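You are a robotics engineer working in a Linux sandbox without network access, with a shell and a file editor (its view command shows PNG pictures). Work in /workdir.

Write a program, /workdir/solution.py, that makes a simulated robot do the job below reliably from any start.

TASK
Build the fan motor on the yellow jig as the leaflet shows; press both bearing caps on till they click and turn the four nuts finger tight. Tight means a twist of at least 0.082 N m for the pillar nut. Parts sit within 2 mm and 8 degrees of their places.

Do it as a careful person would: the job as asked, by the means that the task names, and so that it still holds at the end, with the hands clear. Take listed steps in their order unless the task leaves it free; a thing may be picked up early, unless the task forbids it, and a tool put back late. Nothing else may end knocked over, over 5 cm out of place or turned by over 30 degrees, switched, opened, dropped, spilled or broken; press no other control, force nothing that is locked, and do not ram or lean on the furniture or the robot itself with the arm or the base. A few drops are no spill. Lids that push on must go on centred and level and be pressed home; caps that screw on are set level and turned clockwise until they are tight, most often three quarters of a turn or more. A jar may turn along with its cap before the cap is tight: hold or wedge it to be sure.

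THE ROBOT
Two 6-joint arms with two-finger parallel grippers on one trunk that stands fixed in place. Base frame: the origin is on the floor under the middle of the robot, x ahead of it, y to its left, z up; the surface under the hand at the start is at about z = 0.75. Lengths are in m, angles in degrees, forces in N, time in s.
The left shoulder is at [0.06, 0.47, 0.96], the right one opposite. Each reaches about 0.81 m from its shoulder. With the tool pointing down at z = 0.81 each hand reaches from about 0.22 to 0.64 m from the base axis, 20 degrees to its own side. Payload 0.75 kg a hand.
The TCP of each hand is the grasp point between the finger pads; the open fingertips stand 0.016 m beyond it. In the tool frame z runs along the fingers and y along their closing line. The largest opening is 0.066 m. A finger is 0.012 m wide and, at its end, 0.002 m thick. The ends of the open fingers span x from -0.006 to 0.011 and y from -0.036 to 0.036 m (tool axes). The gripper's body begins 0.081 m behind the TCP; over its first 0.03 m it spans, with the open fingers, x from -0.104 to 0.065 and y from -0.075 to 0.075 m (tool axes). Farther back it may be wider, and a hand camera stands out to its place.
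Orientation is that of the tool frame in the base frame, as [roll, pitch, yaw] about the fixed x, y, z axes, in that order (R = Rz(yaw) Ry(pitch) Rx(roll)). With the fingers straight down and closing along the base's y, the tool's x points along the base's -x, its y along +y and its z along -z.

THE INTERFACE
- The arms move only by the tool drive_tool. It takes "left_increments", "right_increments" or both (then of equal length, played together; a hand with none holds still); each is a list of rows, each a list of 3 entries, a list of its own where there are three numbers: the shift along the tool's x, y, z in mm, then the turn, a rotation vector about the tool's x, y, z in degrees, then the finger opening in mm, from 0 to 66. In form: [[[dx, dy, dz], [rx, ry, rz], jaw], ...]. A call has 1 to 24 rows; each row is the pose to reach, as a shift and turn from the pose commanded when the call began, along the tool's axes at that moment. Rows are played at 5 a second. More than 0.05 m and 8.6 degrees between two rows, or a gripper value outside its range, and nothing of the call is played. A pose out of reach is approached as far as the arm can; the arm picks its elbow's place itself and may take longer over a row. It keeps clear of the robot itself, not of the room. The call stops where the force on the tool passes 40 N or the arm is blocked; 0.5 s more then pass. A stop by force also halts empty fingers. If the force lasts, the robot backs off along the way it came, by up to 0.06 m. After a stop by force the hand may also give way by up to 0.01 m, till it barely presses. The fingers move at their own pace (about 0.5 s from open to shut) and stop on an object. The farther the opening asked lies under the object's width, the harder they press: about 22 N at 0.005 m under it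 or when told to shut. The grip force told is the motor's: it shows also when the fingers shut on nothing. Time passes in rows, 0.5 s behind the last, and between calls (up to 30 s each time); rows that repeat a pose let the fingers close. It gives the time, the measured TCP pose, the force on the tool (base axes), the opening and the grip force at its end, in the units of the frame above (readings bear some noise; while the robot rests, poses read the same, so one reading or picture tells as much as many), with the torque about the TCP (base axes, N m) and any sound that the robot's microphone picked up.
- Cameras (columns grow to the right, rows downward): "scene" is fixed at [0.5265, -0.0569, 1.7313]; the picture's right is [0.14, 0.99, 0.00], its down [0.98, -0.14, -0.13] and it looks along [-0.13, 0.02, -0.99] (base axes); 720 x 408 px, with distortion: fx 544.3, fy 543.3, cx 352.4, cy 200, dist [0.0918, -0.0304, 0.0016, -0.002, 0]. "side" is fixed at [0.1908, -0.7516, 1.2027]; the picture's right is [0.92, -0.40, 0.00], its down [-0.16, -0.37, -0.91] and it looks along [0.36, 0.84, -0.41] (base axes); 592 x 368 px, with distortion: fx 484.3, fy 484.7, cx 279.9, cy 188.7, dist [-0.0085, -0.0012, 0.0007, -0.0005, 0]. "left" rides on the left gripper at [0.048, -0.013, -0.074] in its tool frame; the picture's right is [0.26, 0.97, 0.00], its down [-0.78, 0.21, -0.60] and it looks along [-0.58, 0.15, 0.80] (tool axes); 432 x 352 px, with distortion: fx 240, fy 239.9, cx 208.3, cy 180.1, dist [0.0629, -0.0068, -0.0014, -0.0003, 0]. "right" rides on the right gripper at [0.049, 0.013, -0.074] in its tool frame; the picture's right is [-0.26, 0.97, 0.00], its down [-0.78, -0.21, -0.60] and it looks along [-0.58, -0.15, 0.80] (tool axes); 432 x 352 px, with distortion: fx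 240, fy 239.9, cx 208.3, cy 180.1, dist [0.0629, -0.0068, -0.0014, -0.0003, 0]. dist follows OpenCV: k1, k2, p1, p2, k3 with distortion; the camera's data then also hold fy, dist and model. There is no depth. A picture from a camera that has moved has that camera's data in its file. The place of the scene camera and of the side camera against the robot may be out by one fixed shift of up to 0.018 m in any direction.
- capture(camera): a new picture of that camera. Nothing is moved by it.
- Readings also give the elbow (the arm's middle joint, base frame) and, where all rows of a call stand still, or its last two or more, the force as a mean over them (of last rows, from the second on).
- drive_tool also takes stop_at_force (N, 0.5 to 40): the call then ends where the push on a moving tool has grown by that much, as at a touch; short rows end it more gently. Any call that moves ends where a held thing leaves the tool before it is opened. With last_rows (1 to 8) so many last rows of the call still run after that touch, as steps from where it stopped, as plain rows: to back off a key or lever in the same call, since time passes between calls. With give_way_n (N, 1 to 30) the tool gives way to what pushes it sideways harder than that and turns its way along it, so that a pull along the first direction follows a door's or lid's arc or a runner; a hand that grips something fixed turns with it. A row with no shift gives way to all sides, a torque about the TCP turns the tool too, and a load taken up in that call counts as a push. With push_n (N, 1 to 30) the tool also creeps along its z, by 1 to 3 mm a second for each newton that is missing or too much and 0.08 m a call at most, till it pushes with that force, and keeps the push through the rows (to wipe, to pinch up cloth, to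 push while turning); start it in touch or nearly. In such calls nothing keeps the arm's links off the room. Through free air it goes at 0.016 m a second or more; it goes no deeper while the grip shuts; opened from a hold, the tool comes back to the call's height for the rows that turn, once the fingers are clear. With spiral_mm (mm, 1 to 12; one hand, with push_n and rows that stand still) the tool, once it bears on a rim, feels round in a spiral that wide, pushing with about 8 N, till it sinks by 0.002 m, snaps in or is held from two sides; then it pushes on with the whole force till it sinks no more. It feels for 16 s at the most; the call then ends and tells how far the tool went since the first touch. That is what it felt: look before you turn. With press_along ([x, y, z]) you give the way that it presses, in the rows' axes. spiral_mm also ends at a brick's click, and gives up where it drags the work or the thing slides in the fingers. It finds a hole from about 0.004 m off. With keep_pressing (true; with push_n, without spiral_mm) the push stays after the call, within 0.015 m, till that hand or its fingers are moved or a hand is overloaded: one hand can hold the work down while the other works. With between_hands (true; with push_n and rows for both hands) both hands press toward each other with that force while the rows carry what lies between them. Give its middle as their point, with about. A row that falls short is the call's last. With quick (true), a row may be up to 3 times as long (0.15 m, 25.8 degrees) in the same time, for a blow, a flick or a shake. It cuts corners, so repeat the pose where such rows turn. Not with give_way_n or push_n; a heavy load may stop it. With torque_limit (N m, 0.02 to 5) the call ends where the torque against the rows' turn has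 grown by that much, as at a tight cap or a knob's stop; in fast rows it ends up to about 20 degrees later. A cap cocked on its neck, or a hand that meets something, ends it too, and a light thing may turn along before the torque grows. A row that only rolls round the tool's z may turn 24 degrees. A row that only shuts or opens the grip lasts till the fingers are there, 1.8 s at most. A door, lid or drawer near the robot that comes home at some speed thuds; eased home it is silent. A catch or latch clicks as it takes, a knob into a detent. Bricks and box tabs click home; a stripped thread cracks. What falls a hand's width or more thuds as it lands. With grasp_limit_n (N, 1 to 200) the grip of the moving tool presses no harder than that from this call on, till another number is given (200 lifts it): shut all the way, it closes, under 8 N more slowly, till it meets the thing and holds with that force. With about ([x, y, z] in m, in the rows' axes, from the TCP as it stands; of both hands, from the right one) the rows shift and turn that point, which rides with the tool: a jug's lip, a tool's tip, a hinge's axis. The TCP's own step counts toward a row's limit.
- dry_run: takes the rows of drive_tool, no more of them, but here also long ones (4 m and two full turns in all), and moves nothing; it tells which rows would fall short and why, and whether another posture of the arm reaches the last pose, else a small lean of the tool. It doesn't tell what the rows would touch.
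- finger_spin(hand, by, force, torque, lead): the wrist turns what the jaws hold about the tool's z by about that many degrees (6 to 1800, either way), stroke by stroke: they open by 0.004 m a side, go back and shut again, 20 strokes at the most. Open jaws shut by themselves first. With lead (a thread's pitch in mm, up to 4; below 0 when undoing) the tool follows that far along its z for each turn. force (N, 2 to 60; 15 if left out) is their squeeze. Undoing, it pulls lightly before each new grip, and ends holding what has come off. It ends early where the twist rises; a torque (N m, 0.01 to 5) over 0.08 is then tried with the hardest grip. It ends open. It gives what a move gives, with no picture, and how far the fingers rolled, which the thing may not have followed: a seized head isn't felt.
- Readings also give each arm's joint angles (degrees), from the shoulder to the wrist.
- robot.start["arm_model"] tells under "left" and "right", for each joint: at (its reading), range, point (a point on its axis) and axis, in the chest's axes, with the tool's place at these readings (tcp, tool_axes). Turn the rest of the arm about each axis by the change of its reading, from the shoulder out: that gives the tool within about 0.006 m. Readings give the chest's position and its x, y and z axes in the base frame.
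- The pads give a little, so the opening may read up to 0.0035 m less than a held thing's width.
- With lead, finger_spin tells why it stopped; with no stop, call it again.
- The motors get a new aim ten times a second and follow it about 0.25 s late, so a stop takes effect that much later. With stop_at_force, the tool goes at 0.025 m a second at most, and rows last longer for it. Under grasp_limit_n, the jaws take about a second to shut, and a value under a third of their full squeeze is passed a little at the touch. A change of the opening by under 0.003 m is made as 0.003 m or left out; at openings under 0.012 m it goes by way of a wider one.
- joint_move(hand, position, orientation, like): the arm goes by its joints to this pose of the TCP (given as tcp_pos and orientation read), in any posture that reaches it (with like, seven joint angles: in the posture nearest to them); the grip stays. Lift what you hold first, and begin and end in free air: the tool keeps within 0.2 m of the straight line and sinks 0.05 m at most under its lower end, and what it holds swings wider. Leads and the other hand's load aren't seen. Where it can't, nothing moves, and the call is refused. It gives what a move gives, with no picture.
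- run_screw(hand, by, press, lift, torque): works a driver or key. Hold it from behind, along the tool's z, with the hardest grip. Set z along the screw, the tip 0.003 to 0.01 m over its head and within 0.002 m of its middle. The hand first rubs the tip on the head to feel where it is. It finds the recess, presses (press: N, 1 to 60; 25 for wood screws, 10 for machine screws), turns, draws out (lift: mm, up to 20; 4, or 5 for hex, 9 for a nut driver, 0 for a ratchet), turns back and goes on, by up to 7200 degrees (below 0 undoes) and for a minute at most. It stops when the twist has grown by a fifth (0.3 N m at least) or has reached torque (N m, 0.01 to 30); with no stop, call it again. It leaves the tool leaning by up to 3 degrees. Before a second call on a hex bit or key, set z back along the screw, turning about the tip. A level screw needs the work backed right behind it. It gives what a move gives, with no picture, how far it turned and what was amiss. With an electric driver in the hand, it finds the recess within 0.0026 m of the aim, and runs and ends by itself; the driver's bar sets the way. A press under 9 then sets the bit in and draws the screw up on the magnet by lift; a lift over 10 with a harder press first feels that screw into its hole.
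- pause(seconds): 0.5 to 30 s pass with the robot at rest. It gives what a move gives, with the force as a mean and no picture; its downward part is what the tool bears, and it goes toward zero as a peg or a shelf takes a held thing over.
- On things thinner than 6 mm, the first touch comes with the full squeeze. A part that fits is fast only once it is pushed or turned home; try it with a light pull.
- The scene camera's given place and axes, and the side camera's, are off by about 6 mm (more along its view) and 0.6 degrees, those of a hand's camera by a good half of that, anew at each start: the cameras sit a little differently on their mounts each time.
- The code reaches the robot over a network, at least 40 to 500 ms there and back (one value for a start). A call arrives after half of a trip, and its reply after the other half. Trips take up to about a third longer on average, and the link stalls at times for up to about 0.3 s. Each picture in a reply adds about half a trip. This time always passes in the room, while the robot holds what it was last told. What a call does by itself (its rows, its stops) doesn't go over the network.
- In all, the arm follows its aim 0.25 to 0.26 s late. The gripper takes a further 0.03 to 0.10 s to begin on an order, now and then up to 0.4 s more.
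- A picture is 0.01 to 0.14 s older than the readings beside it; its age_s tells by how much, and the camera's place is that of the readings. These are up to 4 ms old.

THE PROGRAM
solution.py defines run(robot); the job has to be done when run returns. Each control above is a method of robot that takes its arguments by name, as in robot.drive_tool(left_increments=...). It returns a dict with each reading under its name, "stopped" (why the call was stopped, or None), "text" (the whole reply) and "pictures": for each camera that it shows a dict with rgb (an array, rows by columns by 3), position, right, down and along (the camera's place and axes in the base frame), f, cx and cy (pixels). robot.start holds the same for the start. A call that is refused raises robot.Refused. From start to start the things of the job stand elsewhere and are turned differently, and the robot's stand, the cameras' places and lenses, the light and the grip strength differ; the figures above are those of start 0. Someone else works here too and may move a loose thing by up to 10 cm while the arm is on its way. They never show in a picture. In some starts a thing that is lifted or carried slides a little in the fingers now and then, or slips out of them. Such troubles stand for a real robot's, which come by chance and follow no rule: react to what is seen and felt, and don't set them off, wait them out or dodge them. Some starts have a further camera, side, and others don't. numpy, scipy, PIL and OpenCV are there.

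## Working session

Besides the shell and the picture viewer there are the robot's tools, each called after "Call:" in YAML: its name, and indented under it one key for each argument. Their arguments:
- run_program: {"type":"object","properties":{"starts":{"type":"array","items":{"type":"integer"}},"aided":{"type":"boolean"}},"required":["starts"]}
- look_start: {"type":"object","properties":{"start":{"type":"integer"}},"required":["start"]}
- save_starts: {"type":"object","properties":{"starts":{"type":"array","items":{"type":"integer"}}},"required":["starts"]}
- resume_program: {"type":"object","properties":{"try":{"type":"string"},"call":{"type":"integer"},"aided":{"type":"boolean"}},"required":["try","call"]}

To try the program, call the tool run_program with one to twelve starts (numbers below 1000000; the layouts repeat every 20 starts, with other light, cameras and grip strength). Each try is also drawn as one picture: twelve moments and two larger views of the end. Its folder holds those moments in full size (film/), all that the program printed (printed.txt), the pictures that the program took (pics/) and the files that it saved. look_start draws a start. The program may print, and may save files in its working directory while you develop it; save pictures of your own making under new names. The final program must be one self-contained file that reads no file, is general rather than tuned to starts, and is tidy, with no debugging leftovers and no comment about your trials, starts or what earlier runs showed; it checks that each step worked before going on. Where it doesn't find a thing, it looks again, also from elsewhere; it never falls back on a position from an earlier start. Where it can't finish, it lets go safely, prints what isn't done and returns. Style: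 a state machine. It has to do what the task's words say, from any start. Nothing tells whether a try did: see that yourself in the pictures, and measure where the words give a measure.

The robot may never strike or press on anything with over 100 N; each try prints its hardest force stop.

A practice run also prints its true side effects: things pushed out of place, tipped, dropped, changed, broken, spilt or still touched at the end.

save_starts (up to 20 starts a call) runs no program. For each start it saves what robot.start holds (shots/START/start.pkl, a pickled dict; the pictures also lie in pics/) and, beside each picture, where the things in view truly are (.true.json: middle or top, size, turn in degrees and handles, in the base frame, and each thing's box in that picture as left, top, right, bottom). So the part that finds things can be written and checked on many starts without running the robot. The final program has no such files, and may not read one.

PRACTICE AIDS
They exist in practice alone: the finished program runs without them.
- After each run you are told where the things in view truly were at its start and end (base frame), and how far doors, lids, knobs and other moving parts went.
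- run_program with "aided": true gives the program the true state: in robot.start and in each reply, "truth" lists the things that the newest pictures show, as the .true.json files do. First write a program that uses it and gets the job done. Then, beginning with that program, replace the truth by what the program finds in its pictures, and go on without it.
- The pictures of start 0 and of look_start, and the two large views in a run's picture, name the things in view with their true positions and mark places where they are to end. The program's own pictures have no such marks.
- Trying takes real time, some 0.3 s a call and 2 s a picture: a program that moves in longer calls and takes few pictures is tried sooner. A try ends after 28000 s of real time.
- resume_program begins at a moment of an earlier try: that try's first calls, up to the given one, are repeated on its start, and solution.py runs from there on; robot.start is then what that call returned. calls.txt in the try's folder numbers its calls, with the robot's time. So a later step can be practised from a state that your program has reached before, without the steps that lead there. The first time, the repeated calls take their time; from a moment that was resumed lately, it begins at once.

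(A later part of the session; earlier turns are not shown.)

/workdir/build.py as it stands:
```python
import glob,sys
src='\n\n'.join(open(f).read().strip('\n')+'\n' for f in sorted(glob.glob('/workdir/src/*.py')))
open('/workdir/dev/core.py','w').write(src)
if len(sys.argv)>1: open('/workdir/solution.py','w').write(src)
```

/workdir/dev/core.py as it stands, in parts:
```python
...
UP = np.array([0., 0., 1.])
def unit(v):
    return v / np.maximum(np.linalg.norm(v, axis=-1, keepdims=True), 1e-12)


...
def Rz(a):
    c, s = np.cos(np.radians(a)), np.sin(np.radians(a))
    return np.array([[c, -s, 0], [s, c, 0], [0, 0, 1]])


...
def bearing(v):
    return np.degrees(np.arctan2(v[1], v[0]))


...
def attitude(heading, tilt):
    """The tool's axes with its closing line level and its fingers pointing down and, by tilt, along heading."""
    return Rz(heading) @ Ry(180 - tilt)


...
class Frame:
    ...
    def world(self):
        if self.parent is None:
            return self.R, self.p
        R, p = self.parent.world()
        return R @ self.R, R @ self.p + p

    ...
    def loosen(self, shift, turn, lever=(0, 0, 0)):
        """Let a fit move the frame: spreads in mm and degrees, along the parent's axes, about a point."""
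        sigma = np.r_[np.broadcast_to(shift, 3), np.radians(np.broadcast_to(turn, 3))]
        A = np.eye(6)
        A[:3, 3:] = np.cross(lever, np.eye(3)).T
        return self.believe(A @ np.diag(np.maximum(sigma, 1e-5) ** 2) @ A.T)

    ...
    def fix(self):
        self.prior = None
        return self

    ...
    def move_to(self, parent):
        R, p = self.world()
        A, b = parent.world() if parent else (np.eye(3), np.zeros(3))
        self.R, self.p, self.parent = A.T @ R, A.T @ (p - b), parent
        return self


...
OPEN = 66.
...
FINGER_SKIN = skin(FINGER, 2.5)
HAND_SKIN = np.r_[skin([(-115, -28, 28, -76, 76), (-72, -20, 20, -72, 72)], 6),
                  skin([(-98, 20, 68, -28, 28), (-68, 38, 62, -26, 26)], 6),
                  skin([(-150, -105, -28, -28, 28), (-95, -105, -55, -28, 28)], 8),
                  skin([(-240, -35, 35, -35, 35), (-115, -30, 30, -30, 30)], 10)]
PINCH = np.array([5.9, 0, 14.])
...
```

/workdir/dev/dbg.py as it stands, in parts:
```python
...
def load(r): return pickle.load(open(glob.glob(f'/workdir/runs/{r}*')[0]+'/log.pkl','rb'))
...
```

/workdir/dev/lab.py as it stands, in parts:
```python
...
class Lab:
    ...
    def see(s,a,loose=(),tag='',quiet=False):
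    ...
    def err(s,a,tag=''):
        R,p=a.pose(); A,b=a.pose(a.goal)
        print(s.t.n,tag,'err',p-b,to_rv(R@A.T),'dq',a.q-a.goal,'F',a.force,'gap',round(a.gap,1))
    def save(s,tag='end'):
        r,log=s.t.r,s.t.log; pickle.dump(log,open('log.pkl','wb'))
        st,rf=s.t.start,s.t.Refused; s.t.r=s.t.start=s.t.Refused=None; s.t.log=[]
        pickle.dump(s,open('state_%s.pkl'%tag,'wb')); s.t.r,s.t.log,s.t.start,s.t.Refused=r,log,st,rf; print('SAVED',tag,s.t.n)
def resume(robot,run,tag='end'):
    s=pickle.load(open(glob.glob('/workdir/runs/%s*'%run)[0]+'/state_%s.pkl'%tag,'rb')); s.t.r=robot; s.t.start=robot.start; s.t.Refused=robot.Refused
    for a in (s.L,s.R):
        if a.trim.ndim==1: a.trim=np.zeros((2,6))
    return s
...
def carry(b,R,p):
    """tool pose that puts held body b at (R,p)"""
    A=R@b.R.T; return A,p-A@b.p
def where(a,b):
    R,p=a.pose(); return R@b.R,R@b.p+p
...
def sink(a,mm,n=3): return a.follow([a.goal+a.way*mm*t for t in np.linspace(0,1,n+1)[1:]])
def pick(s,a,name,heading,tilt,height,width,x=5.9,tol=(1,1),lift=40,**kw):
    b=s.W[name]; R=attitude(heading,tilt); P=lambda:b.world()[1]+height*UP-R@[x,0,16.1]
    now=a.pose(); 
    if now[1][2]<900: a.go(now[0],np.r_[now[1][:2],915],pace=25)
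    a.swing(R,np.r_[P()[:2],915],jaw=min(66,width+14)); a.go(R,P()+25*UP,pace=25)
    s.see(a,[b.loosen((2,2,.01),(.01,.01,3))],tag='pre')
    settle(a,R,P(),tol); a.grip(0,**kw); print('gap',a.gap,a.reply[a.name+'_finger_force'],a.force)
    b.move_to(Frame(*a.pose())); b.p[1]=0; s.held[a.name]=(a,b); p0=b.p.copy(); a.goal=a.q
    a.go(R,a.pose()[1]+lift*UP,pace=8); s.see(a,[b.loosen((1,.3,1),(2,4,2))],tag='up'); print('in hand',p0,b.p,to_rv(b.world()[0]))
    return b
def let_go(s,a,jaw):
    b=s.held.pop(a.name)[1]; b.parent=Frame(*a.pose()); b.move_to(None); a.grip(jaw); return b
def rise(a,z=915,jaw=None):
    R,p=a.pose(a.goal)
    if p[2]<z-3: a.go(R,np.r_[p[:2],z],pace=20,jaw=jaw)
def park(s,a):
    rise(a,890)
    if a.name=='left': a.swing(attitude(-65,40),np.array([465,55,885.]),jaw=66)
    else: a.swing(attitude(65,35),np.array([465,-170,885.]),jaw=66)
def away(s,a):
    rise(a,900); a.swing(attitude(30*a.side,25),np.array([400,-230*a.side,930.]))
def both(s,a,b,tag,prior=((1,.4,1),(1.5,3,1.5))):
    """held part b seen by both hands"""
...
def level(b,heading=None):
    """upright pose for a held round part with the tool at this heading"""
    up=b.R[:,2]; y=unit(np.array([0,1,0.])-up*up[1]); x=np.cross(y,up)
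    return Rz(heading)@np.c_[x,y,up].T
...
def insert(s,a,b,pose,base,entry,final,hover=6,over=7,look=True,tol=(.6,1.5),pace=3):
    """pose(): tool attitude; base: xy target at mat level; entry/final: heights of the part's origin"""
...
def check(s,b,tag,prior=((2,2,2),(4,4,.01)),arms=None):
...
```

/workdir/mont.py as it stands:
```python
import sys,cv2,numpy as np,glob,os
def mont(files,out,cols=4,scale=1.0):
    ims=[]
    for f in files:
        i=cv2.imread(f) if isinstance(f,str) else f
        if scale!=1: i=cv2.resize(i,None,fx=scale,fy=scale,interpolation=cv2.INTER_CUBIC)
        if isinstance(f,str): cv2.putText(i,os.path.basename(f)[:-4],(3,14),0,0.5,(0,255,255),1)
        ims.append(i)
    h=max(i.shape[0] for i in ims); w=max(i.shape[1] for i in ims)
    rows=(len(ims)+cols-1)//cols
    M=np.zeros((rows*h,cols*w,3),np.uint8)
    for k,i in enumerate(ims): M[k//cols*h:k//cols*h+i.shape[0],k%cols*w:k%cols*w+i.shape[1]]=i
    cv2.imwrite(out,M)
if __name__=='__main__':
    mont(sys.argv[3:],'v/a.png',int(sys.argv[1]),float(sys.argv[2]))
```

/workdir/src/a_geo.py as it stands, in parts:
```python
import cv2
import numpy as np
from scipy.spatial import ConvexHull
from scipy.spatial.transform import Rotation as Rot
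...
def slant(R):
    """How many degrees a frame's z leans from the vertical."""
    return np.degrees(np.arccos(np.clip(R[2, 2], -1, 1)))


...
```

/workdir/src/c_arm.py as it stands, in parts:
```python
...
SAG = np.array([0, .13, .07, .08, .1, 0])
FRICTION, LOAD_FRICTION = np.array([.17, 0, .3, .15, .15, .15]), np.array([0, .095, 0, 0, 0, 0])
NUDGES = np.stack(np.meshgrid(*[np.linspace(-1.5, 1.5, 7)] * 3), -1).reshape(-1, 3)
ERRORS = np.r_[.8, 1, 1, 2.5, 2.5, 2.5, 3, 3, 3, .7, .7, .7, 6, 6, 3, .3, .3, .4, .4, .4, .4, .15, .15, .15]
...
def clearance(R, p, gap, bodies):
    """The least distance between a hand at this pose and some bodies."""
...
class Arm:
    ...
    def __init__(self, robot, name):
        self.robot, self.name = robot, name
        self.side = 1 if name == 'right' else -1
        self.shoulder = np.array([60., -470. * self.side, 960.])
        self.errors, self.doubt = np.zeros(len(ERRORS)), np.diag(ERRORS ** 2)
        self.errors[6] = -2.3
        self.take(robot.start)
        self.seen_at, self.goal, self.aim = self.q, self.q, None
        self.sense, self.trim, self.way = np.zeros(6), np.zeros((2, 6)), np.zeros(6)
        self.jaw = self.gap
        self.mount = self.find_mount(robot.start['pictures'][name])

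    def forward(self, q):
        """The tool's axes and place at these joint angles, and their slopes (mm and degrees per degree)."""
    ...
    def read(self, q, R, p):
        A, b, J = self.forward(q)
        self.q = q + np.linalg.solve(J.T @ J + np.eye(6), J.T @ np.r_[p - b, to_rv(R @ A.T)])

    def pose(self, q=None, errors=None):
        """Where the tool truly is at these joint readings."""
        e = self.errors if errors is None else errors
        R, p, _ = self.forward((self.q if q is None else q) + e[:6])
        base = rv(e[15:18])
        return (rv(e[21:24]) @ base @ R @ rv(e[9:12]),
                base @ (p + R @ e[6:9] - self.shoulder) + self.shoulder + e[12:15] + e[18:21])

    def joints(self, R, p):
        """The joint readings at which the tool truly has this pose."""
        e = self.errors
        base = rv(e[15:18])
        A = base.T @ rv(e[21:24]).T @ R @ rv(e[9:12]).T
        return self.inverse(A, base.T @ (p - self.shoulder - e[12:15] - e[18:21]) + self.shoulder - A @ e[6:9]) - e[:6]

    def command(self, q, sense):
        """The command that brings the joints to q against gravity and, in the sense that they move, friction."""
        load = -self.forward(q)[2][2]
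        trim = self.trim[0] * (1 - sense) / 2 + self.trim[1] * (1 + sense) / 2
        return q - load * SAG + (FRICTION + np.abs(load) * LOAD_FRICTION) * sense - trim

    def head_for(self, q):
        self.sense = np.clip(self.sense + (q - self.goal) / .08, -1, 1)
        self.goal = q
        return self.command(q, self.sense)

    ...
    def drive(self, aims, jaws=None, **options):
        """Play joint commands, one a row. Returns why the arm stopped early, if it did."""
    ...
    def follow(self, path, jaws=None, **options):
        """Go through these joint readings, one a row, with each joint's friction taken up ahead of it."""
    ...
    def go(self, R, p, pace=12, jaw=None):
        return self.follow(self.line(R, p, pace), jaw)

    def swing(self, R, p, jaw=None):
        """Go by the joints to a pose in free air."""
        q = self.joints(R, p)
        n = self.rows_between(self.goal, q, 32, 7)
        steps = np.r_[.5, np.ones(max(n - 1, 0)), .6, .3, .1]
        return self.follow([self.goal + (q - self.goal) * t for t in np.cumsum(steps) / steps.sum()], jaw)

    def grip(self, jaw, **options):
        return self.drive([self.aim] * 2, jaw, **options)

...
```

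```bash
cd /workdir
python - <<'E'
import re
f='src/c_arm.py'; s=open(f).read()
s=s.replace('''NUDGES =''','''STIFFNESS = np.array([.75, 4.6, 4., 1.36, .65, .18])
NUDGES =''',1)
s=s.replace('''        return q - load * SAG + (FRICTION + np.abs(load) * LOAD_FRICTION) * sense - trim
''','''        give = self.weight * np.degrees(load) / 1000 / STIFFNESS
        return q - load * SAG - give + (FRICTION + np.abs(load) * LOAD_FRICTION + .35 * np.abs(give)) * sense - trim
''')
s=s.replace('''        self.jaw = self.gap
''','''        self.jaw, self.weight = self.gap, 0.
''')
open(f,'w').write(s)
f='dev/lab.py'; s=open(f).read()
s=s.replace("        if a.trim.ndim==1: a.trim=np.zeros((2,6))","        if not hasattr(a,'weight'): a.weight=0.")
s=s.replace("tol=(1,1),lift=40,**kw):","tol=(1,1),lift=40,weight=0,**kw):")
s=s.replace("p0=b.p.copy(); a.goal=a.q\n    a.go(R,a.pose()[1]+lift*UP,pace=8);","p0=b.p.copy(); a.goal=a.q; a.weight=weight\n    (lift(a) if callable(lift) else a.go(R,a.pose()[1]+lift*UP,pace=8));")
s=s.replace("b.move_to(None); a.grip(jaw); return b","b.move_to(None); a.weight=0; a.drive([a.head_for(a.goal)]); a.grip(jaw); return b")
s+='''
def haul(a,shifts,pace=8):
    """move the TCP by these shifts without raising the shoulder: the hand yaws instead"""
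    R,p=a.pose(a.goal); b=s_b=None; q1=a.goal[1]; yaw=0; path=[]
    for d in shifts:
        n=int(np.linalg.norm(d)/pace)+1
        for k in range(n):
            p=p+d/n
            while a.joints(Rz(yaw)@R,p)[1]<q1 and abs(yaw)<70: yaw-=.25*a.side
            q=a.joints(Rz(yaw)@R,p); q[1]=q1; path.append(q)
    a.follow(path); print('hauled',yaw,a.q,a.goal,a.pose()[1],a.force)
'''
open(f,'w').write(s)
E
python build.py; cat > solution.py <<'E'
import sys; sys.path.insert(0,'/workdir/dev')
from lab import *
def run(robot):
    s=resume(robot,'025','pressed'); L,R,W=s.L,s.R,s.W
    away(s,R)
    def up(a):
        d=unit((a.shoulder-a.pose()[1])*[1,1,0]); haul(a,[30*UP,120*d])
    b=pick(s,L,'stator',0,50,11,58,lift=up,weight=3.6,tol=(1.2,1.2)); s.err(L,'hauled')
    A,p=L.pose(L.goal); L.go(A,p+25*UP); s.err(L,'lift')
    spot=np.array([365,0,758.])
    A,p=carry(b,np.eye(3),spot)
    L.go(A,p+75*UP,pace=20); s.err(L,'over'); L.go(A,p+10*UP,pace=10); s.see(L,[b.loosen((1,.3,1),(2,4,2))],tag='ferry'); A,p=carry(b,np.eye(3),spot)
    L.go(A,p-3*UP,pace=3); s.err(L,'set'); print(where(L,b)[1]); let_go(s,L,66); s.err(L,'open'); b.R=Rz(bearing(b.R[:,0]))
    rise(L,850); check(s,b,'ferried',(1.5,(3,3,3)),[L]); park(s,L); s.save('ferried')
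    pick(s,R,'stator',0,48,11,58,lift=45,weight=3.6,tol=(1.2,1.2)); s.err(R,'up'); s.save()
E
```

```text
(no output)
```

Call:
resume_program:
  try: "025_start9"
  call: 154

```text
start 9: the program ran to its end; ended at 252 s after 31 calls; force stops 0; side effects: mo stator is still touched; picture: runs/030_start9/film.png
truly, at the start (base frame, m): rear end bell middle [0.475, 0.075, 0.768], turned -90.0 degrees; front end bell middle [0.475, -0.195, 0.769], turned -90.0 degrees; stator middle [0.585, 0.075, 0.778], turned -90.0 degrees; armature middle [0.595, 0.165, 0.825], turned -90.0 degrees; nylon spacer middle [0.595, 0.215, 0.764], turned -90.0 degrees; shaft bush middle [0.455, 0.155, 0.763], turned -90.0 degrees; felt ring middle [0.455, 0.208, 0.762], turned -90.0 degrees; shaft bush middle [0.455, -0.275, 0.763], turned -90.0 degrees; felt ring middle [0.455, -0.328, 0.762], turned -90.0 degrees; fibre washer middle [0.57, -0.175, 0.769], turned -90.0 degrees; fibre washer middle [0.57, -0.223, 0.769], turned -90.0 degrees; fibre washer middle [0.57, -0.271, 0.769], turned -90.0 degrees; fibre washer middle [0.57, -0.319, 0.769], turned -90.0 degrees; bearing cap middle [0.515, 0.175, 0.764], turned -90.0 degrees; bearing cap middle [0.515, -0.295, 0.764], turned -90.0 degrees; pillar nut middle [0.62, -0.175, 0.769], turned -90.0 degrees
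truly, at the end (base frame, m): rear end bell middle [0.521, -0.06, 0.792], turned -90.0 degrees; front end bell middle [0.475, -0.195, 0.769], turned -90.0 degrees; stator middle [0.365, -0.006, 0.812], turned -90.0 degrees; armature middle [0.595, 0.165, 0.825], turned -90.0 degrees; nylon spacer middle [0.595, 0.215, 0.764], turned -90.0 degrees; shaft bush middle [0.455, -0.275, 0.763], turned -90.0 degrees; felt ring middle [0.455, -0.328, 0.762], turned -90.0 degrees; fibre washer middle [0.57, -0.175, 0.769], turned -90.0 degrees; fibre washer middle [0.57, -0.223, 0.769], turned -90.0 degrees; fibre washer middle [0.57, -0.271, 0.769], turned -90.0 degrees; fibre washer middle [0.57, -0.319, 0.769], turned -90.0 degrees; bearing cap middle [0.521, -0.061, 0.794], turned -126.0 degrees; bearing cap middle [0.515, -0.295, 0.764], turned -90.0 degrees; pillar nut middle [0.62, -0.175, 0.769], turned -90.0 degrees; pillar nut middle [0.62, -0.223, 0.769], turned -90.0 degrees; pillar nut middle [0.62, -0.271, 0.769], turned -90.0 degrees
159 see pre 0.78 surprise [0.03 0.1  0.18] [ 0.14 -0.09 -0.09] ('stator', np.float64(0.85))
162 settle 1 [-0.8  -0.43 -0.36]
gap 57.8 22.1 [-2.4   3.02  1.76]
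hauled 52.25 [ 54.88  57.77  56.96 -51.81  87.25 115.74] [ 54.82  57.13  57.73 -52.04  86.54 116.14] [480.07 146.87 822.3 ] [-4.1  5.7 -2. ]
165 see up 0.73 surprise [-0.1   0.33 -0.21] [-0.05 -0.06  0.1 ] ('stator', np.float64(0.71))
in hand [13.88  0.   23.11] [13.71  0.15 22.63] [-0.08  0.7  51.98]
165 hauled err [-1.26 -1.24 -2.79] [0.33 0.38 0.17] dq [ 0.14  0.74 -0.91  0.25  0.62 -0.32] F [-4.1  5.7 -2. ] gap 57.8
166 lift err [-0.9  -1.2  -0.35] [-0.09  0.02  0.43] dq [ 0.1   0.37 -0.7   0.25  0.53  0.11] F [ 4.9 -7.7 -5.8] gap 57.8
167 over err [-1.6   1.2  -2.69] [ 0.58 -0.11  0.01] dq [ 0.2   0.26  0.18 -0.16  0.33  0.1 ] F [ 2.1 -6.5 -7. ] gap 57.8
169 see ferry 0.72 surprise [-0.48  0.47 -0.92] [-0.01 -0.03  0.02] ('stator', np.float64(0.73))
170 set err [ 0.38 -1.72  3.05] [ 0.   -0.4  -0.12] dq [ 0.1  -0.08 -0.32 -0.19  0.33 -0.2 ] F [-2.1  5.   2.3] gap 57.8
[365.55  -1.73 758.11]
172 open err [ 0.72 -1.45  0.59] [-0.06 -0.12  0.01] dq [-0.    0.19 -0.47  0.03  0.15 -0.18] F [-1.15  3.6   2.39] gap 66.0
174 check ferried 0.78/0.88 at [-153.8    57.53   -0.14] [0.39 0.35 0.98]
SAVED ferried 176
179 see pre 0.78 surprise [-0.99  0.03  0.55] [0.08 0.03 0.01] ('stator', np.float64(0.78))
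182 settle 1 [-0.86 -0.68 -0.51]
gap 57.6 22.2 [-1.54 -4.21  1.88]
185 see up 0.76 surprise [ 0.02 -0.25  0.09] [ 0.01 -0.08 -0.05] ('stator', np.float64(0.74))
in hand [12.63  0.   23.27] [12.11  0.02 23.17] [-0.17  0.35  0.88]
185 up err [-2.77 -2.57 -1.13] [-0.47  0.02 -0.15] dq [ 0.26 -0.18  0.62  0.    0.36  0.24] F [ 2.3  5.4 -7.2] gap 57.6
SAVED end 185
```

```bash
cd /workdir; cat > solution.py <<'E'
import sys; sys.path.insert(0,'/workdir/dev')
from lab import *
def run(robot):
    s=resume(robot,'030'); L,R,W=s.L,s.R,s.W; J=W['jig'].p; b=W['stator']
    A,p=carry(b,np.eye(3),J+125*UP)
    R.go(A,np.r_[R.pose()[1][:2],p[2]],pace=20); R.go(A,p,pace=20); s.err(R,'over')
    ok=insert(s,R,b,lambda:b.R.T,J,95.3,43.3); print(ok)
    if ok:
        let_go(s,R,66); rise(R,900); b.R=np.eye(3); b.p=J+43.3*UP; R.swing(attitude(80,25),np.array([495,-135,905.])); check(s,b,'stator',((1,1,2),(1,1,2))); b.fix()
        s.save('stator')
        b=pick(s,L,'armature',-30,55,70,8,x=5.9,lift=50,weight=2.,tol=(1,1.5)); s.err(L,'up')
    s.save()
E
```

```text
(no output)
```

Call:
resume_program:
  try: "030_start9"
  call: 185

```text
start 9: the program ran to its end; ended at 321 s after 32 calls; force stops 0; side effects: mo rotor is still touched; picture: runs/031_start9/film.png
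truly, at the start (base frame, m): rear end bell middle [0.475, 0.075, 0.768], turned -90.0 degrees; front end bell middle [0.475, -0.195, 0.769], turned -90.0 degrees; stator middle [0.585, 0.075, 0.778], turned -90.0 degrees; armature middle [0.595, 0.165, 0.825], turned -90.0 degrees; nylon spacer middle [0.595, 0.215, 0.764], turned -90.0 degrees; shaft bush middle [0.455, 0.155, 0.763], turned -90.0 degrees; felt ring middle [0.455, 0.208, 0.762], turned -90.0 degrees; shaft bush middle [0.455, -0.275, 0.763], turned -90.0 degrees; felt ring middle [0.455, -0.328, 0.762], turned -90.0 degrees; fibre washer middle [0.57, -0.175, 0.769], turned -90.0 degrees; fibre washer middle [0.57, -0.223, 0.769], turned -90.0 degrees; fibre washer middle [0.57, -0.271, 0.769], turned -90.0 degrees; fibre washer middle [0.57, -0.319, 0.769], turned -90.0 degrees; bearing cap middle [0.515, 0.175, 0.764], turned -90.0 degrees; bearing cap middle [0.515, -0.295, 0.764], turned -90.0 degrees; pillar nut middle [0.62, -0.175, 0.769], turned -90.0 degrees
truly, at the end (base frame, m): rear end bell middle [0.52, -0.06, 0.792], turned -90.0 degrees; front end bell middle [0.475, -0.195, 0.769], turned -90.0 degrees; stator middle [0.52, -0.061, 0.812], turned -90.0 degrees; armature middle [0.595, 0.166, 0.825], turned -92.0 degrees; nylon spacer middle [0.595, 0.215, 0.764], turned -90.0 degrees; shaft bush middle [0.455, -0.275, 0.763], turned -90.0 degrees; felt ring middle [0.455, -0.328, 0.762], turned -90.0 degrees; fibre washer middle [0.57, -0.175, 0.769], turned -90.0 degrees; fibre washer middle [0.57, -0.223, 0.769], turned -90.0 degrees; fibre washer middle [0.57, -0.271, 0.769], turned -90.0 degrees; fibre washer middle [0.57, -0.319, 0.769], turned -90.0 degrees; bearing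 cap middle [0.52, -0.061, 0.794], turned -126.0 degrees; bearing cap middle [0.515, -0.295, 0.764], turned -90.0 degrees; pillar nut middle [0.62, -0.175, 0.769], turned -90.0 degrees; pillar nut middle [0.62, -0.223, 0.769], turned -90.0 degrees; pillar nut middle [0.62, -0.271, 0.769], turned -90.0 degrees
187 over err [ 0.15  0.77 -1.51] [-0.11  0.42 -0.09] dq [-0.02  0.37 -0.6   0.68  0.31 -0.62] F [-3.6 -5.1 -3.3] gap 57.8
190 settle 1 [-0.18  0.03 -0.02]
192 both hov 0.67/0.71 0.69/0.72 sur [ 0.32  0.38 -0.63] slid [-0.41  0.06  0.52] [ 0.32 -0.19  0.16] at [ 0.   -0.19 99.67] [-0.15 -0.   -0.55]
193 down [-0.83  0.88 87.43] want 88.3 [ 0.5 -0.3 -1.5]
194 home [-0.01  0.23 43.68] want 43.3 [-2.4 -2.8  2.5]
True
200 check stator 0.73/0.67 0.78/0.80 at [-0.11 -0.8  43.16] [-0.02  0.12  0.01]
SAVED stator 200
204 see pre 0.76 surprise [-0.1  -0.06  0.02] [-0.01  0.01 -0.  ] ('armature', np.float64(0.76))
   !! 206 drive_tool stopped in row 4 (left hand): the arm was blocked; the commanded pose is now the measured  []
214 settle 4 [ 1.72 -0.17  1.08]
gap 7.0 22.2 [-0.68  0.12  1.87]
   !! 216 drive_tool None ["left hand out of reach, approached as far as the arm can: row 1 (row 1: the arm can't take that pose from this posture; short by 0.013 m and 2.0 degrees)"]
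217 see up 0.83 surprise [-0.55  0.08 -0.67] [ 0.13  0.24 -0.07] ('armature', np.float64(0.8))
in hand [63.41  0.   57.25] [64.99  0.33 58.04] [-0.98 -1.23 -0.02]
217 up err [ -0.4    0.44 -50.77] [ 0.59  1.89 -0.32] dq [  -0.3     5.36    0.68  104.19   -3.13 -104.22] F [-0.2 -0.1  2.7] gap 7.0
SAVED end 217
```

```bash
cd /workdir/dev; cat > k4.py <<'E'
from lab import *
s=pickle.load(open('../runs/031_start9/state_stator.pkl','rb')); L=s.L
for t in (45,50,55):
  for nm,P,hs in (('pick',np.array([595,165,862.]),(-70,-50,-30,-10,10)),('place',np.array([520,-60,871.]),(-70,-49,-30))):
    for h in hs:
        R=attitude(h,t); print(t,nm,h,*[L.joints(R,P+z*UP-R@PINCH)[1:5].round() for z in (0,80)])
E
python k4.py
```

```text
45 pick -70 [42. 73. 45. 46.] [36. 67. 38. 54.]
45 pick -50 [36. 84. 41. 26.] [30. 79. 28. 35.]
45 pick -30 [34. 88. -5. 14.] [28. 83. -5. 26.]
45 pick -10 [ 36.  84. -51.  26.] [ 30.  79. -38.  35.]
45 pick 10 [ 42.  73. -55.  46.] [ 36.  68. -48.  54.]
45 place -70 [55. 48. 24. 41.] [52. 37. 19. 53.]
45 place -49 [51. 55. -5. 31.] [47. 46. -5. 43.]
45 place -30 [ 54.  49. -32.  39.] [ 51.  39. -26.  51.]
50 pick -70 [42. 76. 55. 45.] [35. 72. 47. 51.]
50 pick -50 [36. 88. 60. 23.] [29. 84. 40. 30.]
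50 pick -30 [34. 92. -6.  6.] [26. 88. -5. 17.]
50 pick -10 [ 36.  88. -69.  23.] [ 29.  84. -50.  30.]
50 pick 10 [ 42.  77. -64.  45.] [ 35.  72. -56.  51.]
50 place -70 [52. 55. 34. 34.] [48. 48. 26. 43.]
50 place -49 [49. 62. -5. 21.] [44. 55. -5. 33.]
50 place -30 [ 52.  56. -42.  32.] [ 47.  49. -33.  42.]
55 pick -70 [42. 79. 65. 45.] [35. 76. 56. 49.]
55 pick -50 [36. 92. 81. 23.] [28. 88. 56. 26.]
55 pick -30 [  34.   96. -182.    4.] [25. 92. -5.  9.]
55 pick -10 [ 36.  92. -91.  23.] [ 28.  88. -66.  26.]
55 pick 10 [ 42.  80. -74.  45.] [ 35.  76. -65.  49.]
55 place -70 [51. 61. 48. 29.] [45. 55. 35. 36.]
55 place -49 [48. 67. -6. 12.] [42. 62. -5. 23.]
55 place -30 [ 50.  62. -57.  27.] [ 45.  57. -43.  34.]
```

```bash
cd /workdir; cat > solution.py <<'E'
import sys; sys.path.insert(0,'/workdir/dev')
from lab import *
def run(robot):
    s=resume(robot,'031','stator'); L,R,W=s.L,s.R,s.W; J=W['jig'].p
    L.go(L.pose(L.goal)[0],np.r_[L.pose()[1][:2],935],pace=20)
    b=pick(s,L,'armature',-55,48,66,8,x=5.9,lift=50,weight=2.,tol=(1,1.5)); s.err(L,'up')
    base=np.r_[W['capL'].p[:2],J[2]]; T=lambda z:(level(b,-52),base+z*UP-level(b,-52)@b.p)
    L.go(L.pose(L.goal)[0],np.r_[L.pose()[1][:2],T(140)[1][2]],pace=20); L.go(*T(140),pace=20); s.err(L,'over'); both(s,L,b,'over',((1,.4,1),(2,4,2)))
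    L.go(*T(92),pace=10); s.err(L,'in'); both(s,L,b,'in'); s.save('over')
    ok=insert(s,L,b,lambda:level(b,-52),base,72,42,hover=5,over=8,tol=(.5,1.5)); print(ok)
    both(s,L,b,'down'); s.save()
E
```

```text
(no output)
```

Call:
resume_program:
  try: "031_start9"
  call: 200

```text
start 9: the program ran to its end; ended at 306 s after 29 calls; force stops 0; side effects: mo rotor is still touched; picture: runs/032_start9/film.png
truly, at the start (base frame, m): rear end bell middle [0.475, 0.075, 0.768], turned -90.0 degrees; front end bell middle [0.475, -0.195, 0.769], turned -90.0 degrees; stator middle [0.585, 0.075, 0.778], turned -90.0 degrees; armature middle [0.595, 0.165, 0.825], turned -90.0 degrees; nylon spacer middle [0.595, 0.215, 0.764], turned -90.0 degrees; shaft bush middle [0.455, 0.155, 0.763], turned -90.0 degrees; felt ring middle [0.455, 0.208, 0.762], turned -90.0 degrees; shaft bush middle [0.455, -0.275, 0.763], turned -90.0 degrees; felt ring middle [0.455, -0.328, 0.762], turned -90.0 degrees; fibre washer middle [0.57, -0.175, 0.769], turned -90.0 degrees; fibre washer middle [0.57, -0.223, 0.769], turned -90.0 degrees; fibre washer middle [0.57, -0.271, 0.769], turned -90.0 degrees; fibre washer middle [0.57, -0.319, 0.769], turned -90.0 degrees; bearing cap middle [0.515, 0.175, 0.764], turned -90.0 degrees; bearing cap middle [0.515, -0.295, 0.764], turned -90.0 degrees; pillar nut middle [0.62, -0.175, 0.769], turned -90.0 degrees
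truly, at the end (base frame, m): rear end bell middle [0.52, -0.06, 0.792], turned -90.0 degrees; front end bell middle [0.475, -0.195, 0.769], turned -90.0 degrees; stator middle [0.52, -0.061, 0.812], turned -90.0 degrees; armature middle [0.521, -0.061, 0.833], turned -88.0 degrees; nylon spacer middle [0.595, 0.215, 0.764], turned -90.0 degrees; shaft bush middle [0.455, -0.275, 0.763], turned -90.0 degrees; felt ring middle [0.455, -0.328, 0.762], turned -90.0 degrees; fibre washer middle [0.57, -0.175, 0.769], turned -90.0 degrees; fibre washer middle [0.57, -0.223, 0.769], turned -90.0 degrees; fibre washer middle [0.57, -0.271, 0.769], turned -90.0 degrees; fibre washer middle [0.57, -0.319, 0.769], turned -90.0 degrees; bearing cap middle [0.52, -0.061, 0.794], turned -126.0 degrees; bearing cap middle [0.515, -0.295, 0.764], turned -90.0 degrees; pillar nut middle [0.62, -0.175, 0.769], turned -90.0 degrees; pillar nut middle [0.62, -0.223, 0.769], turned -90.0 degrees; pillar nut middle [0.62, -0.271, 0.769], turned -90.0 degrees
204 see pre 0.66 surprise [-0.04 -0.02 -0.07] [ 0.08 -0.01 -0.03] ('armature', np.float64(0.76))
207 settle 1 [-0.62  0.08 -1.2 ]
gap 7.0 22.0 [-0.89  0.49  2.65]
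210 see up 0.64 surprise [ 0.06  0.08 -0.12] [-0.   -0.03  0.03] ('armature', np.float64(0.75))
in hand [53.62  0.   59.33] [53.01  0.31 58.99] [-0.09 -0.69  0.19]
210 up err [ 0.63 -0.2   1.82] [ 0.06 -0.3   0.03] dq [ 0.05 -0.12 -0.1  -0.22 -0.13  0.12] F [ 1.3 -1.1 -5.8] gap 7.0
212 over err [ 1.47 -1.36 -0.39] [ 0.   -0.38 -0.29] dq [-0.03  0.47 -0.68  0.08 -0.01 -0.5 ] F [-6.1  6.5 -2.8] gap 7.0
214 both over 0.71/0.70 0.77/0.75 sur [-0.08 -0.09 -0.27] slid [ 0.13  0.16 -0.09] [-0.01  0.06  0.13] at [  2.83  -1.91 139.3 ] [ 0.14 -0.37  2.83]
215 in err [ 0.07 -2.78  0.17] [-0.11 -0.6  -0.19] dq [ 0.23  0.33 -0.42 -0.49 -0.4   0.14] F [ 0.9 -0.5 -1.2] gap 7.0
217 both in 0.73/0.62 0.80/0.82 sur [ 0.11 -0.19  0.02] slid [ 0.12 -0.12 -0.07] [ 0.09  0.17 -0.06] at [ 1.6  -3.54 91.64] [-0.05 -0.4   2.86]
SAVED over 217
223 settle 3 [-0.31 -0.36 -0.42]
225 both hov 0.73/0.61 0.79/0.82 sur [-0.08  0.19 -0.08] slid [-0.01  0.03 -0.04] [ 0.01 -0.02  0.03] at [ 0.61 -1.42 76.06] [-0.3  -0.28  3.05]
226 down [-0.29 -0.54 64.37] want 64 [0.3 0.6 0.1]
227 home [ 0.13 -1.22 42.76] want 42 [ 1.   1.2 -0.2]
True
229 both down 0.73/0.58 0.78/0.75 sur [-0.06  0.    0.08] slid [ 0.05 -0.17 -0.32] [ 0.09  0.49 -0.1 ] at [ 0.65 -1.68 42.29] [ 0.07 -0.03  2.88]
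SAVED end 229
```

```bash
cd /workdir/dev; cat > k5.py <<'E'
from lab import *
import time
s=pickle.load(open('../runs/032_start9/state_end.pkl','rb')); L=s.L; W=s.W; J=W['jig'].p
a=W['armature']; a.parent=None; a.R=np.eye(3); a.p=J+42*UP
B=[W[k] for k in ('jig','stator','armature','rear bell')]
for z in (64,68,72):
  for t in (34,38,42,46):
    print(z,t,*['%5.1f'%clearance(attitude(h,t),J+(z+8)*UP-attitude(h,t)@[7,0,16.1],19,B) for h in (0,-15,-30,-45,-60,-75,-90)], L.joints(attitude(-45,t),J+(z+20)*UP)[1:5].round(), L.joints(attitude(-45,t),J+(160)*UP)[1:5].round())
P=W['spacer'].p
for t in (34,38,42):
    print('pick',t,*['%5.1f'%clearance(attitude(h,t),P+8*UP-attitude(h,t)@[7,0,16.1],29,[W['block']]) for h in (15,0,-15,-30,-45,-60,-75,-90)],[L.joints(attitude(h,t),P+20*UP)[4].round() for h in (15,0,-15,-30,-45,-60,-75,-90)])
E
python k5.py
```

```text
64 34  -1.2  -1.4   2.8   3.6   2.8  -1.4  -1.2 [65. 31. -8. 52.] [67. 12. -7. 69.]
64 38  -1.7  -1.0   2.7   3.1   2.7  -1.0  -1.7 [60. 41. -9. 42.] [57. 33. -8. 54.]
64 42  -1.5  -1.4   2.6   2.8   2.6  -1.4  -1.5 [ 58.  49. -11.  33.] [53. 43. -9. 44.]
64 46  -1.6  -1.3   2.4   2.5   2.4  -1.3  -1.6 [ 56.  55. -13.  26.] [ 50.  50. -11.  35.]
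68 34  -1.2  -1.4   2.8   5.8   2.8  -1.4  -1.2 [65. 30. -8. 53.] [67. 12. -7. 69.]
68 38  -1.7  -1.0   2.7   5.8   2.7  -1.0  -1.7 [60. 41. -9. 42.] [57. 33. -8. 54.]
68 42  -1.5  -1.4   2.6   5.8   2.6  -1.4  -1.5 [ 57.  49. -11.  34.] [53. 43. -9. 44.]
68 46  -1.6  -1.3   2.4   5.7   2.4  -1.3  -1.6 [ 55.  55. -13.  26.] [ 50.  50. -11.  35.]
72 34  -1.2   0.1   3.8   5.8   3.8   0.1  -1.2 [65. 30. -8. 53.] [67. 12. -7. 69.]
72 38  -1.6  -0.8   2.9   5.8   2.9  -0.8  -1.6 [60. 41. -9. 43.] [57. 33. -8. 54.]
72 42  -1.3  -1.4   2.6   5.8   2.6  -1.4  -1.3 [ 57.  49. -11.  34.] [53. 43. -9. 44.]
72 46  -1.6  -1.3   2.4   5.8   2.4  -1.3  -1.6 [ 55.  54. -13.  27.] [ 50.  50. -11.  35.]
pick 34  -1.8   3.5   8.2  10.8  14.8  19.9  23.4  27.4 [np.float64(41.0), np.float64(30.0), np.float64(20.0), np.float64(18.0), np.float64(25.0), np.float64(36.0), np.float64(48.0), np.float64(62.0)]
pick 38  -1.7   3.4   8.6  11.6  16.1  20.2  23.6  27.6 [np.float64(40.0), np.float64(26.0), np.float64(15.0), np.float64(12.0), np.float64(21.0), np.float64(33.0), np.float64(47.0), np.float64(62.0)]
pick 42  -1.9   3.5   8.9  12.4  17.3  20.4  23.9  27.9 [np.float64(39.0), np.float64(25.0), np.float64(11.0), np.float64(6.0), np.float64(18.0), np.float64(32.0), np.float64(47.0), np.float64(62.0)]
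```

```bash
cd /workdir; cat > solution.py <<'E'
import sys; sys.path.insert(0,'/workdir/dev')
from lab import *
def run(robot):
    s=resume(robot,'032'); L,R,W=s.L,s.R,s.W; J=W['jig'].p; b=W['armature']
    A,p=L.pose(L.goal); L.go(A,p-4*UP,pace=2); s.err(L,'seat'); print(where(L,b)[1]-J)
    let_go(s,L,24); L.go(A,p+45*UP,pace=10); check(s,b,'armature',((1,1,2),(1,1,.01))); b.fix(); s.save('armature')
    rise(L,935); a=b
    b=pick(s,L,'spacer',-65,41,7,15,x=7,lift=60); s.err(L,'up')
    top=a.world()[0]@[0,0,96.9]+a.world()[1]; base=np.r_[top[:2],J[2]]; e=top[2]-J[2]
    T=lambda z:(level(b,-45),base+z*UP-level(b,-45)@b.p)
    L.go(L.pose(L.goal)[0],np.r_[L.pose()[1][:2],T(160)[1][2]],pace=20); L.go(*T(160),pace=20); s.err(L,'over'); both(s,L,b,'over',((1,.4,1),(2,4,2))); s.save('over')
    ok=insert(s,L,b,lambda:level(b,-45),base,e,66,hover=5,over=8,tol=(.5,1.5)); print(ok)
    both(s,L,b,'down'); s.save()
E
```

```text
(no output)
```

Call:
resume_program:
  try: "032_start9"
  call: 229

```text
start 9: the program crashed; ended at 337 s after 24 calls; force stops 0; side effects: mo spacer is still touched; picture: runs/033_start9/film.png
truly, at the start (base frame, m): rear end bell middle [0.475, 0.075, 0.768], turned -90.0 degrees; front end bell middle [0.475, -0.195, 0.769], turned -90.0 degrees; stator middle [0.585, 0.075, 0.778], turned -90.0 degrees; armature middle [0.595, 0.165, 0.825], turned -90.0 degrees; nylon spacer middle [0.595, 0.215, 0.764], turned -90.0 degrees; shaft bush middle [0.455, 0.155, 0.763], turned -90.0 degrees; felt ring middle [0.455, 0.208, 0.762], turned -90.0 degrees; shaft bush middle [0.455, -0.275, 0.763], turned -90.0 degrees; felt ring middle [0.455, -0.328, 0.762], turned -90.0 degrees; fibre washer middle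 [0.57, -0.175, 0.769], turned -90.0 degrees; fibre washer middle [0.57, -0.223, 0.769], turned -90.0 degrees; fibre washer middle [0.57, -0.271, 0.769], turned -90.0 degrees; fibre washer middle [0.57, -0.319, 0.769], turned -90.0 degrees; bearing cap middle [0.515, 0.175, 0.764], turned -90.0 degrees; bearing cap middle [0.515, -0.295, 0.764], turned -90.0 degrees; pillar nut middle [0.62, -0.175, 0.769], turned -90.0 degrees
truly, at the end (base frame, m): rear end bell middle [0.52, -0.06, 0.792], turned -90.0 degrees; front end bell middle [0.475, -0.195, 0.769], turned -90.0 degrees; stator middle [0.52, -0.061, 0.812], turned -90.0 degrees; armature middle [0.521, -0.061, 0.833], turned -88.0 degrees; nylon spacer middle [0.521, -0.06, 0.918], turned -66.0 degrees; shaft bush middle [0.455, -0.275, 0.763], turned -90.0 degrees; felt ring middle [0.455, -0.328, 0.762], turned -90.0 degrees; fibre washer middle [0.57, -0.175, 0.769], turned -90.0 degrees; fibre washer middle [0.57, -0.223, 0.769], turned -90.0 degrees; fibre washer middle [0.57, -0.271, 0.769], turned -90.0 degrees; fibre washer middle [0.57, -0.319, 0.769], turned -90.0 degrees; bearing cap middle [0.515, -0.295, 0.764], turned -90.0 degrees; pillar nut middle [0.62, -0.175, 0.769], turned -90.0 degrees; pillar nut middle [0.62, -0.223, 0.769], turned -90.0 degrees; pillar nut middle [0.62, -0.271, 0.769], turned -90.0 degrees; pillar nut middle [0.62, -0.319, 0.769], turned -90.0 degrees
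[-4.4  4.4  4.3] gap 7.0
[ 1.35 -3.18 43.05]
235 check armature 0.73/0.59 0.76/0.74 at [ 0.87 -1.71 42.63] [0.06 0.07 2.89]
SAVED armature 235
239 see pre 0.73 surprise [-0.17 -0.77  0.16] [ 0.02  0.15 -0.01] ('spacer', np.float64(0.74))
244 settle 2 [ 0.24  0.05 -0.27]
gap 13.2 21.8 [-1.12 -0.03  1.78]
247 see up 0.79 surprise [ 0.42 -0.48 -0.09] [ 0.06 -0.02  0.02] ('spacer', np.float64(0.55))
in hand [10.99  0.   20.73] [10.73 -0.   20.91] [5.3  2.47 0.31]
247 up err [ 0.21  1.55 -0.22] [ 0.26 -0.07  0.18] dq [-0.06 -0.12  0.17 -0.31 -0.22  0.19] F [ 0.8 -1.  -3. ] gap 13.2
249 over err [-0.05 -1.38 -0.29] [ 0.28 -0.09 -0.22] dq [ 0.1   0.38 -0.73 -0.06  0.49 -0.25] F [-4.1  6.4  0. ] gap 13.2
251 both over 0.72/0.51 0.76/0.52 sur [-0.19 -0.18  0.02] slid [-0.31 -0.02 -0.25] [ 0.08 -1.51 -0.08] at [  1.    -2.36 159.42] [-1.06 -0.86 20.03]
SAVED over 251
Traceback (most recent call last):
  File "solution.py", line 12, in run
    ok=insert(s,L,b,lambda:level(b,-45),base,e,66,hover=5,over=8,tol=(.5,1.5)); print(ok)
  File "/workdir/dev/lab.py", line 132, in insert
    settle(a,*T(entry+hover),tol=tol,back=8)
    ~~~~~~^^^^^^^^^^^^^^^^^^^^^^^^^^^^^^^^^^
  File "/workdir/dev/lab.py", line 89, in settle
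    n=a.robot.n; e=a.settle(R,p,tol[0],tol[1],back,tries); print(a.robot.n,'settle',(a.robot.n-n)//2,e); return e
                   ~~~~~~~~^^^^^^^^^^^^^^^^^^^^^^^^^^^^^^
  File "/workdir/dev/core.py", line 616, in settle
    self.jump(q)
    ~~~~~~~~~^^^
  File "/workdir/dev/core.py", line 599, in jump
    self.reply = self.robot.joint_move(hand=self.name, position=list(p / 1000), like=list(np.insert(self.aim, 2, 0)),
                 ~~~~~~~~~~~~~~~~~~~~~^^^^^^^^^^^^^^^^^^^^^^^^^^^^^^^^^^^^^^^^^^^^^^^^^^^^^^^^^^^^^^^^^^^^^^^^^^^^^^^
  File "/workdir/dev/lab.py", line 14, in g
    o=f(**kw); s.n+=1
Refused: it found no way there; nothing moved
```

```bash
cd /workdir/dev; tail -4 ../runs/033_start9/trace.txt; cat > k6.py <<'E'
from lab import *
from scipy.spatial import cKDTree
def pts(a,q):
    R,p,_=a.forward(q); f=FINGER_SKIN+[0,a.gap/2,0]; return np.r_[f,f*[1,-1,1],HAND_SKIN]@R.T+p
for run,tag in (('033','over'),('032','over'),('032','end'),('025','pressed')):
    s=pickle.load(open(glob.glob('../runs/%s*/state_%s.pkl'%(run,tag))[0],'rb')); L,R=s.L,s.R
    for dz in (0,-8,-16):
        A,p=L.pose(); q=L.joints(A,p+dz*UP); X,Y=pts(L,q),pts(R,R.q); d,i=cKDTree(Y).query(X); k=d.argmin(); print(run,dz,d.min().round(1),X[k],Y[i[k]],q[1:5].round())
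E
python k6.py; python ../mont.py 2 1.0 $(ls ../runs/033_start9/film/*.png | tail -1) 2>/dev/null; cd ..; python mont.py 1 1.6 $(ls runs/033_start9/film/*.png | tail -1)
```

```text
246 drive l 10 328.6 [585.7 215.7 830.7] [16.8, 41.1, 0.0, 80.5, 44.4, 41.1, -84.7] [0.8, -1.0, -3.0] 0.0132
248 drive l 7 331.0 [586.6 218.1 930. ] [16.7, 32.4, 0.0, 75.6, 35.5, 51.1, -71.9] [1.5, -0.2, -3.4] 0.0132
249 drive l 17 335.0 [512.3 -61.5 931.2] [51.5, 47.3, 0.0, 52.1, -11.6, 36.0, 6.6] [-4.1, 6.4, 0.0] 0.0132
252 joint l 0 336.6 [513.3 -60.  924.7] [51.0, 47.9, 0.0, 51.7, -9.2, 36.5, 4.7] [-4.1, 5.1, 0.1] 0.0132
033 0 5.7 [ 481.01  -91.3  1062.75] [ 479.33  -96.73 1062.22] [ 47.  52. -12.  36.]
033 -8 2.4 [ 480.84  -91.27 1054.76] [ 479.5   -93.26 1055.18] [ 48.  53. -12.  35.]
033 -16 2.2 [ 480.67  -91.25 1046.77] [ 479.67  -89.79 1048.13] [ 48.  54. -12.  34.]
032 0 5.9 [ 478.91  -89.39 1056.06] [ 479.9   -92.36 1051.08] [47. 55.  1. 31.]
032 -8 4.3 [ 478.73  -89.35 1048.09] [ 480.03  -88.92 1044.02] [47. 56.  1. 30.]
032 -16 4.2 [ 478.55  -89.31 1040.11] [ 480.03  -88.92 1044.02] [48. 57.  1. 29.]
032 0 30.0 [ 472.4   -70.07 1023.67] [ 479.88  -89.24 1045.42] [50. 60.  2. 24.]
032 -8 35.7 [ 468.69  -65.6  1021.11] [ 479.88  -89.24 1045.42] [51. 60.  3. 23.]
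032 -16 41.6 [ 468.58  -65.54 1013.15] [ 479.88  -89.24 1045.42] [51. 60.  3. 22.]
025 0 6.6 [ 478.7   -93.45 1037.27] [ 477.56  -93.69 1043.74] [60. 38. -9. 46.]
025 -8 13.2 [ 478.58  -93.39 1029.28] [ 476.71 -100.04 1040.57] [60. 39. -9. 45.]
025 -16 20.5 [ 478.47  -93.33 1021.29] [ 476.71 -100.04 1040.57] [61. 39. -9. 44.]
```

View /workdir/v/a.png

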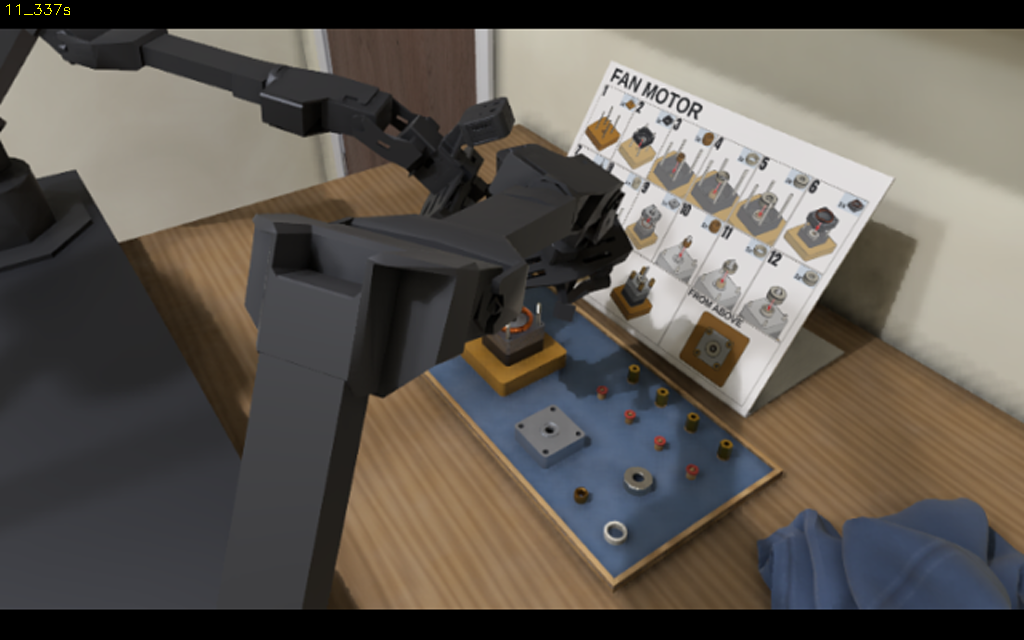

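```bash
cd /workdir
cat > src/e_plan.py <<'E'
def hand_skin(gap):
    finger = FINGER_SKIN + [0, gap / 2, 0]
    return np.r_[finger, finger * [1, -1, 1], HAND_SKIN]


OPEN_HAND = cKDTree(hand_skin(OPEN))
HAND_SKETCH = OPEN_HAND.data[np.unique((OPEN_HAND.data // 14).astype(int), axis=0, return_index=True)[1]]


def apart(one, other):
    """The least distance between two hands at these poses, up to 60 mm."""
    (R, p), (A, b) = one, other
    if np.linalg.norm(p - b) > 520:
        return 60.
    return min(OPEN_HAND.query((HAND_SKETCH @ R.T + p - b) @ A, distance_upper_bound=60)[0].min(), 60.)


def ease(q):
    """How well the arm moves at these joint angles: 1 is at ease, below 0 it is too near a limit or a singularity."""
    return min(1, (q[2] - 33) / 14, (q[4] - 14) / 14, (122 - q[4]) / 10, (66 - q[1]) / 4,
               (165 - abs(q[3])) / 20, (165 - abs(q[5])) / 20)


def lookout(arm, point, worker, bodies):
    """A pose from which a hand's camera sees a point from the side while the other hand goes through some poses."""
    eye, (A, b) = arm.mount.p, worker[0]
    across = unit((point - A @ eye - b)[:2])
    choices = []
    for heading, tilt, away, dip in product(bearing(point - arm.shoulder) + np.arange(-50, 51, 10), (15, 25, 35, 45, 55),
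                                            (115, 135, 160, 190), (0, 12, 22)):
        R = attitude(heading, tilt)
        ray = R @ arm.mount.R @ [0, -np.sin(np.radians(dip)), np.cos(np.radians(dip))]
        p = point - ray * away - R @ eye
        choices.append((away / 60 + 2 * abs(unit(ray[:2]) @ across) + abs(ray[2] + .45) * 2 + dip / 60, R, p))
    for _, R, p in sorted(choices, key=lambda c: c[0]):
        if (ease(arm.joints(R, p)) > .3 and all(apart((R, p), pose) > 28 for pose in worker)
                and clearance(R, p, OPEN, bodies) > 20):
            return R, p
E
sed -i 's/^from scipy.spatial import ConvexHull/from scipy.spatial import ConvexHull, cKDTree/; s/^import cv2/from itertools import product\n\nimport cv2/' src/a_geo.py; python build.py
cat >> dev/lab.py <<'E'
def watch(s,a,point,worker):
    t=time.time(); R,p=lookout(a,point,worker,[b for b in s.W.values() if b.parent is None]); print('lookout',bearing(R[:,2]).round(),(180-slant(R)).round(),p.round(),round(time.time()-t,2))
    A,b=a.pose(a.goal); z=max(b[2],p[2],925); rise(a,z); a.swing(R,np.r_[p[:2],z],jaw=66); a.go(R,p,pace=25)
E
cd dev; cat > k7.py <<'E'
from lab import *
s=pickle.load(open('../runs/033_start9/state_over.pkl','rb')); L,R,W=s.L,s.R,s.W; J=W['jig'].p
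B=[b for b in W.values() if b.parent is None]
for a,o,h,t,zs in ((L,R,-45,41,(139,160,75)),(L,R,-45,37,(35,110)),(R,L,0,22,(95,150,63)),(R,L,45,30,(139,160,85)),(R,L,90,30,(95,120))):
    A=attitude(h,t); wk=[(A,J+(z+8)*UP-A@PINCH) for z in zs]; t0=time.time()
    M,p=lookout(o,J+zs[0]*UP,wk,B); print(o.name,bearing(M[:,2]).round(),(180-slant(M)).round(),p.round(),np.linalg.norm(M@o.mount.p+p-J-zs[0]*UP).round(),o.joints(M,p).round(),round(time.time()-t0,2))
print(R.mount.R)
E
python k7.py
```

```text
right 62.0 35.0 [ 455. -138.  931.] 190.0 [ 32.  18.  98.  31.  39. -52.] 0.23
right 62.0 45.0 [ 465. -138.  847.] 190.0 [  29.   27.  108.   81.   25. -105.] 0.28
left -89.0 55.0 [502.  35. 851.] 190.0 [  33.   48.   73.   64.   48. -104.] 0.11
left -69.0 45.0 [471.  22. 912.] 190.0 [ 42.  33.  83.  36.  31. -60.] 0.19
left -19.0 45.0 [437. -39. 906.] 190.0 [ 63.  42.  68. -48.  45.  66.] 0.12
[[-0.26 -0.78 -0.58]
 [ 0.97 -0.21 -0.15]
 [-0.   -0.6   0.8 ]]
```

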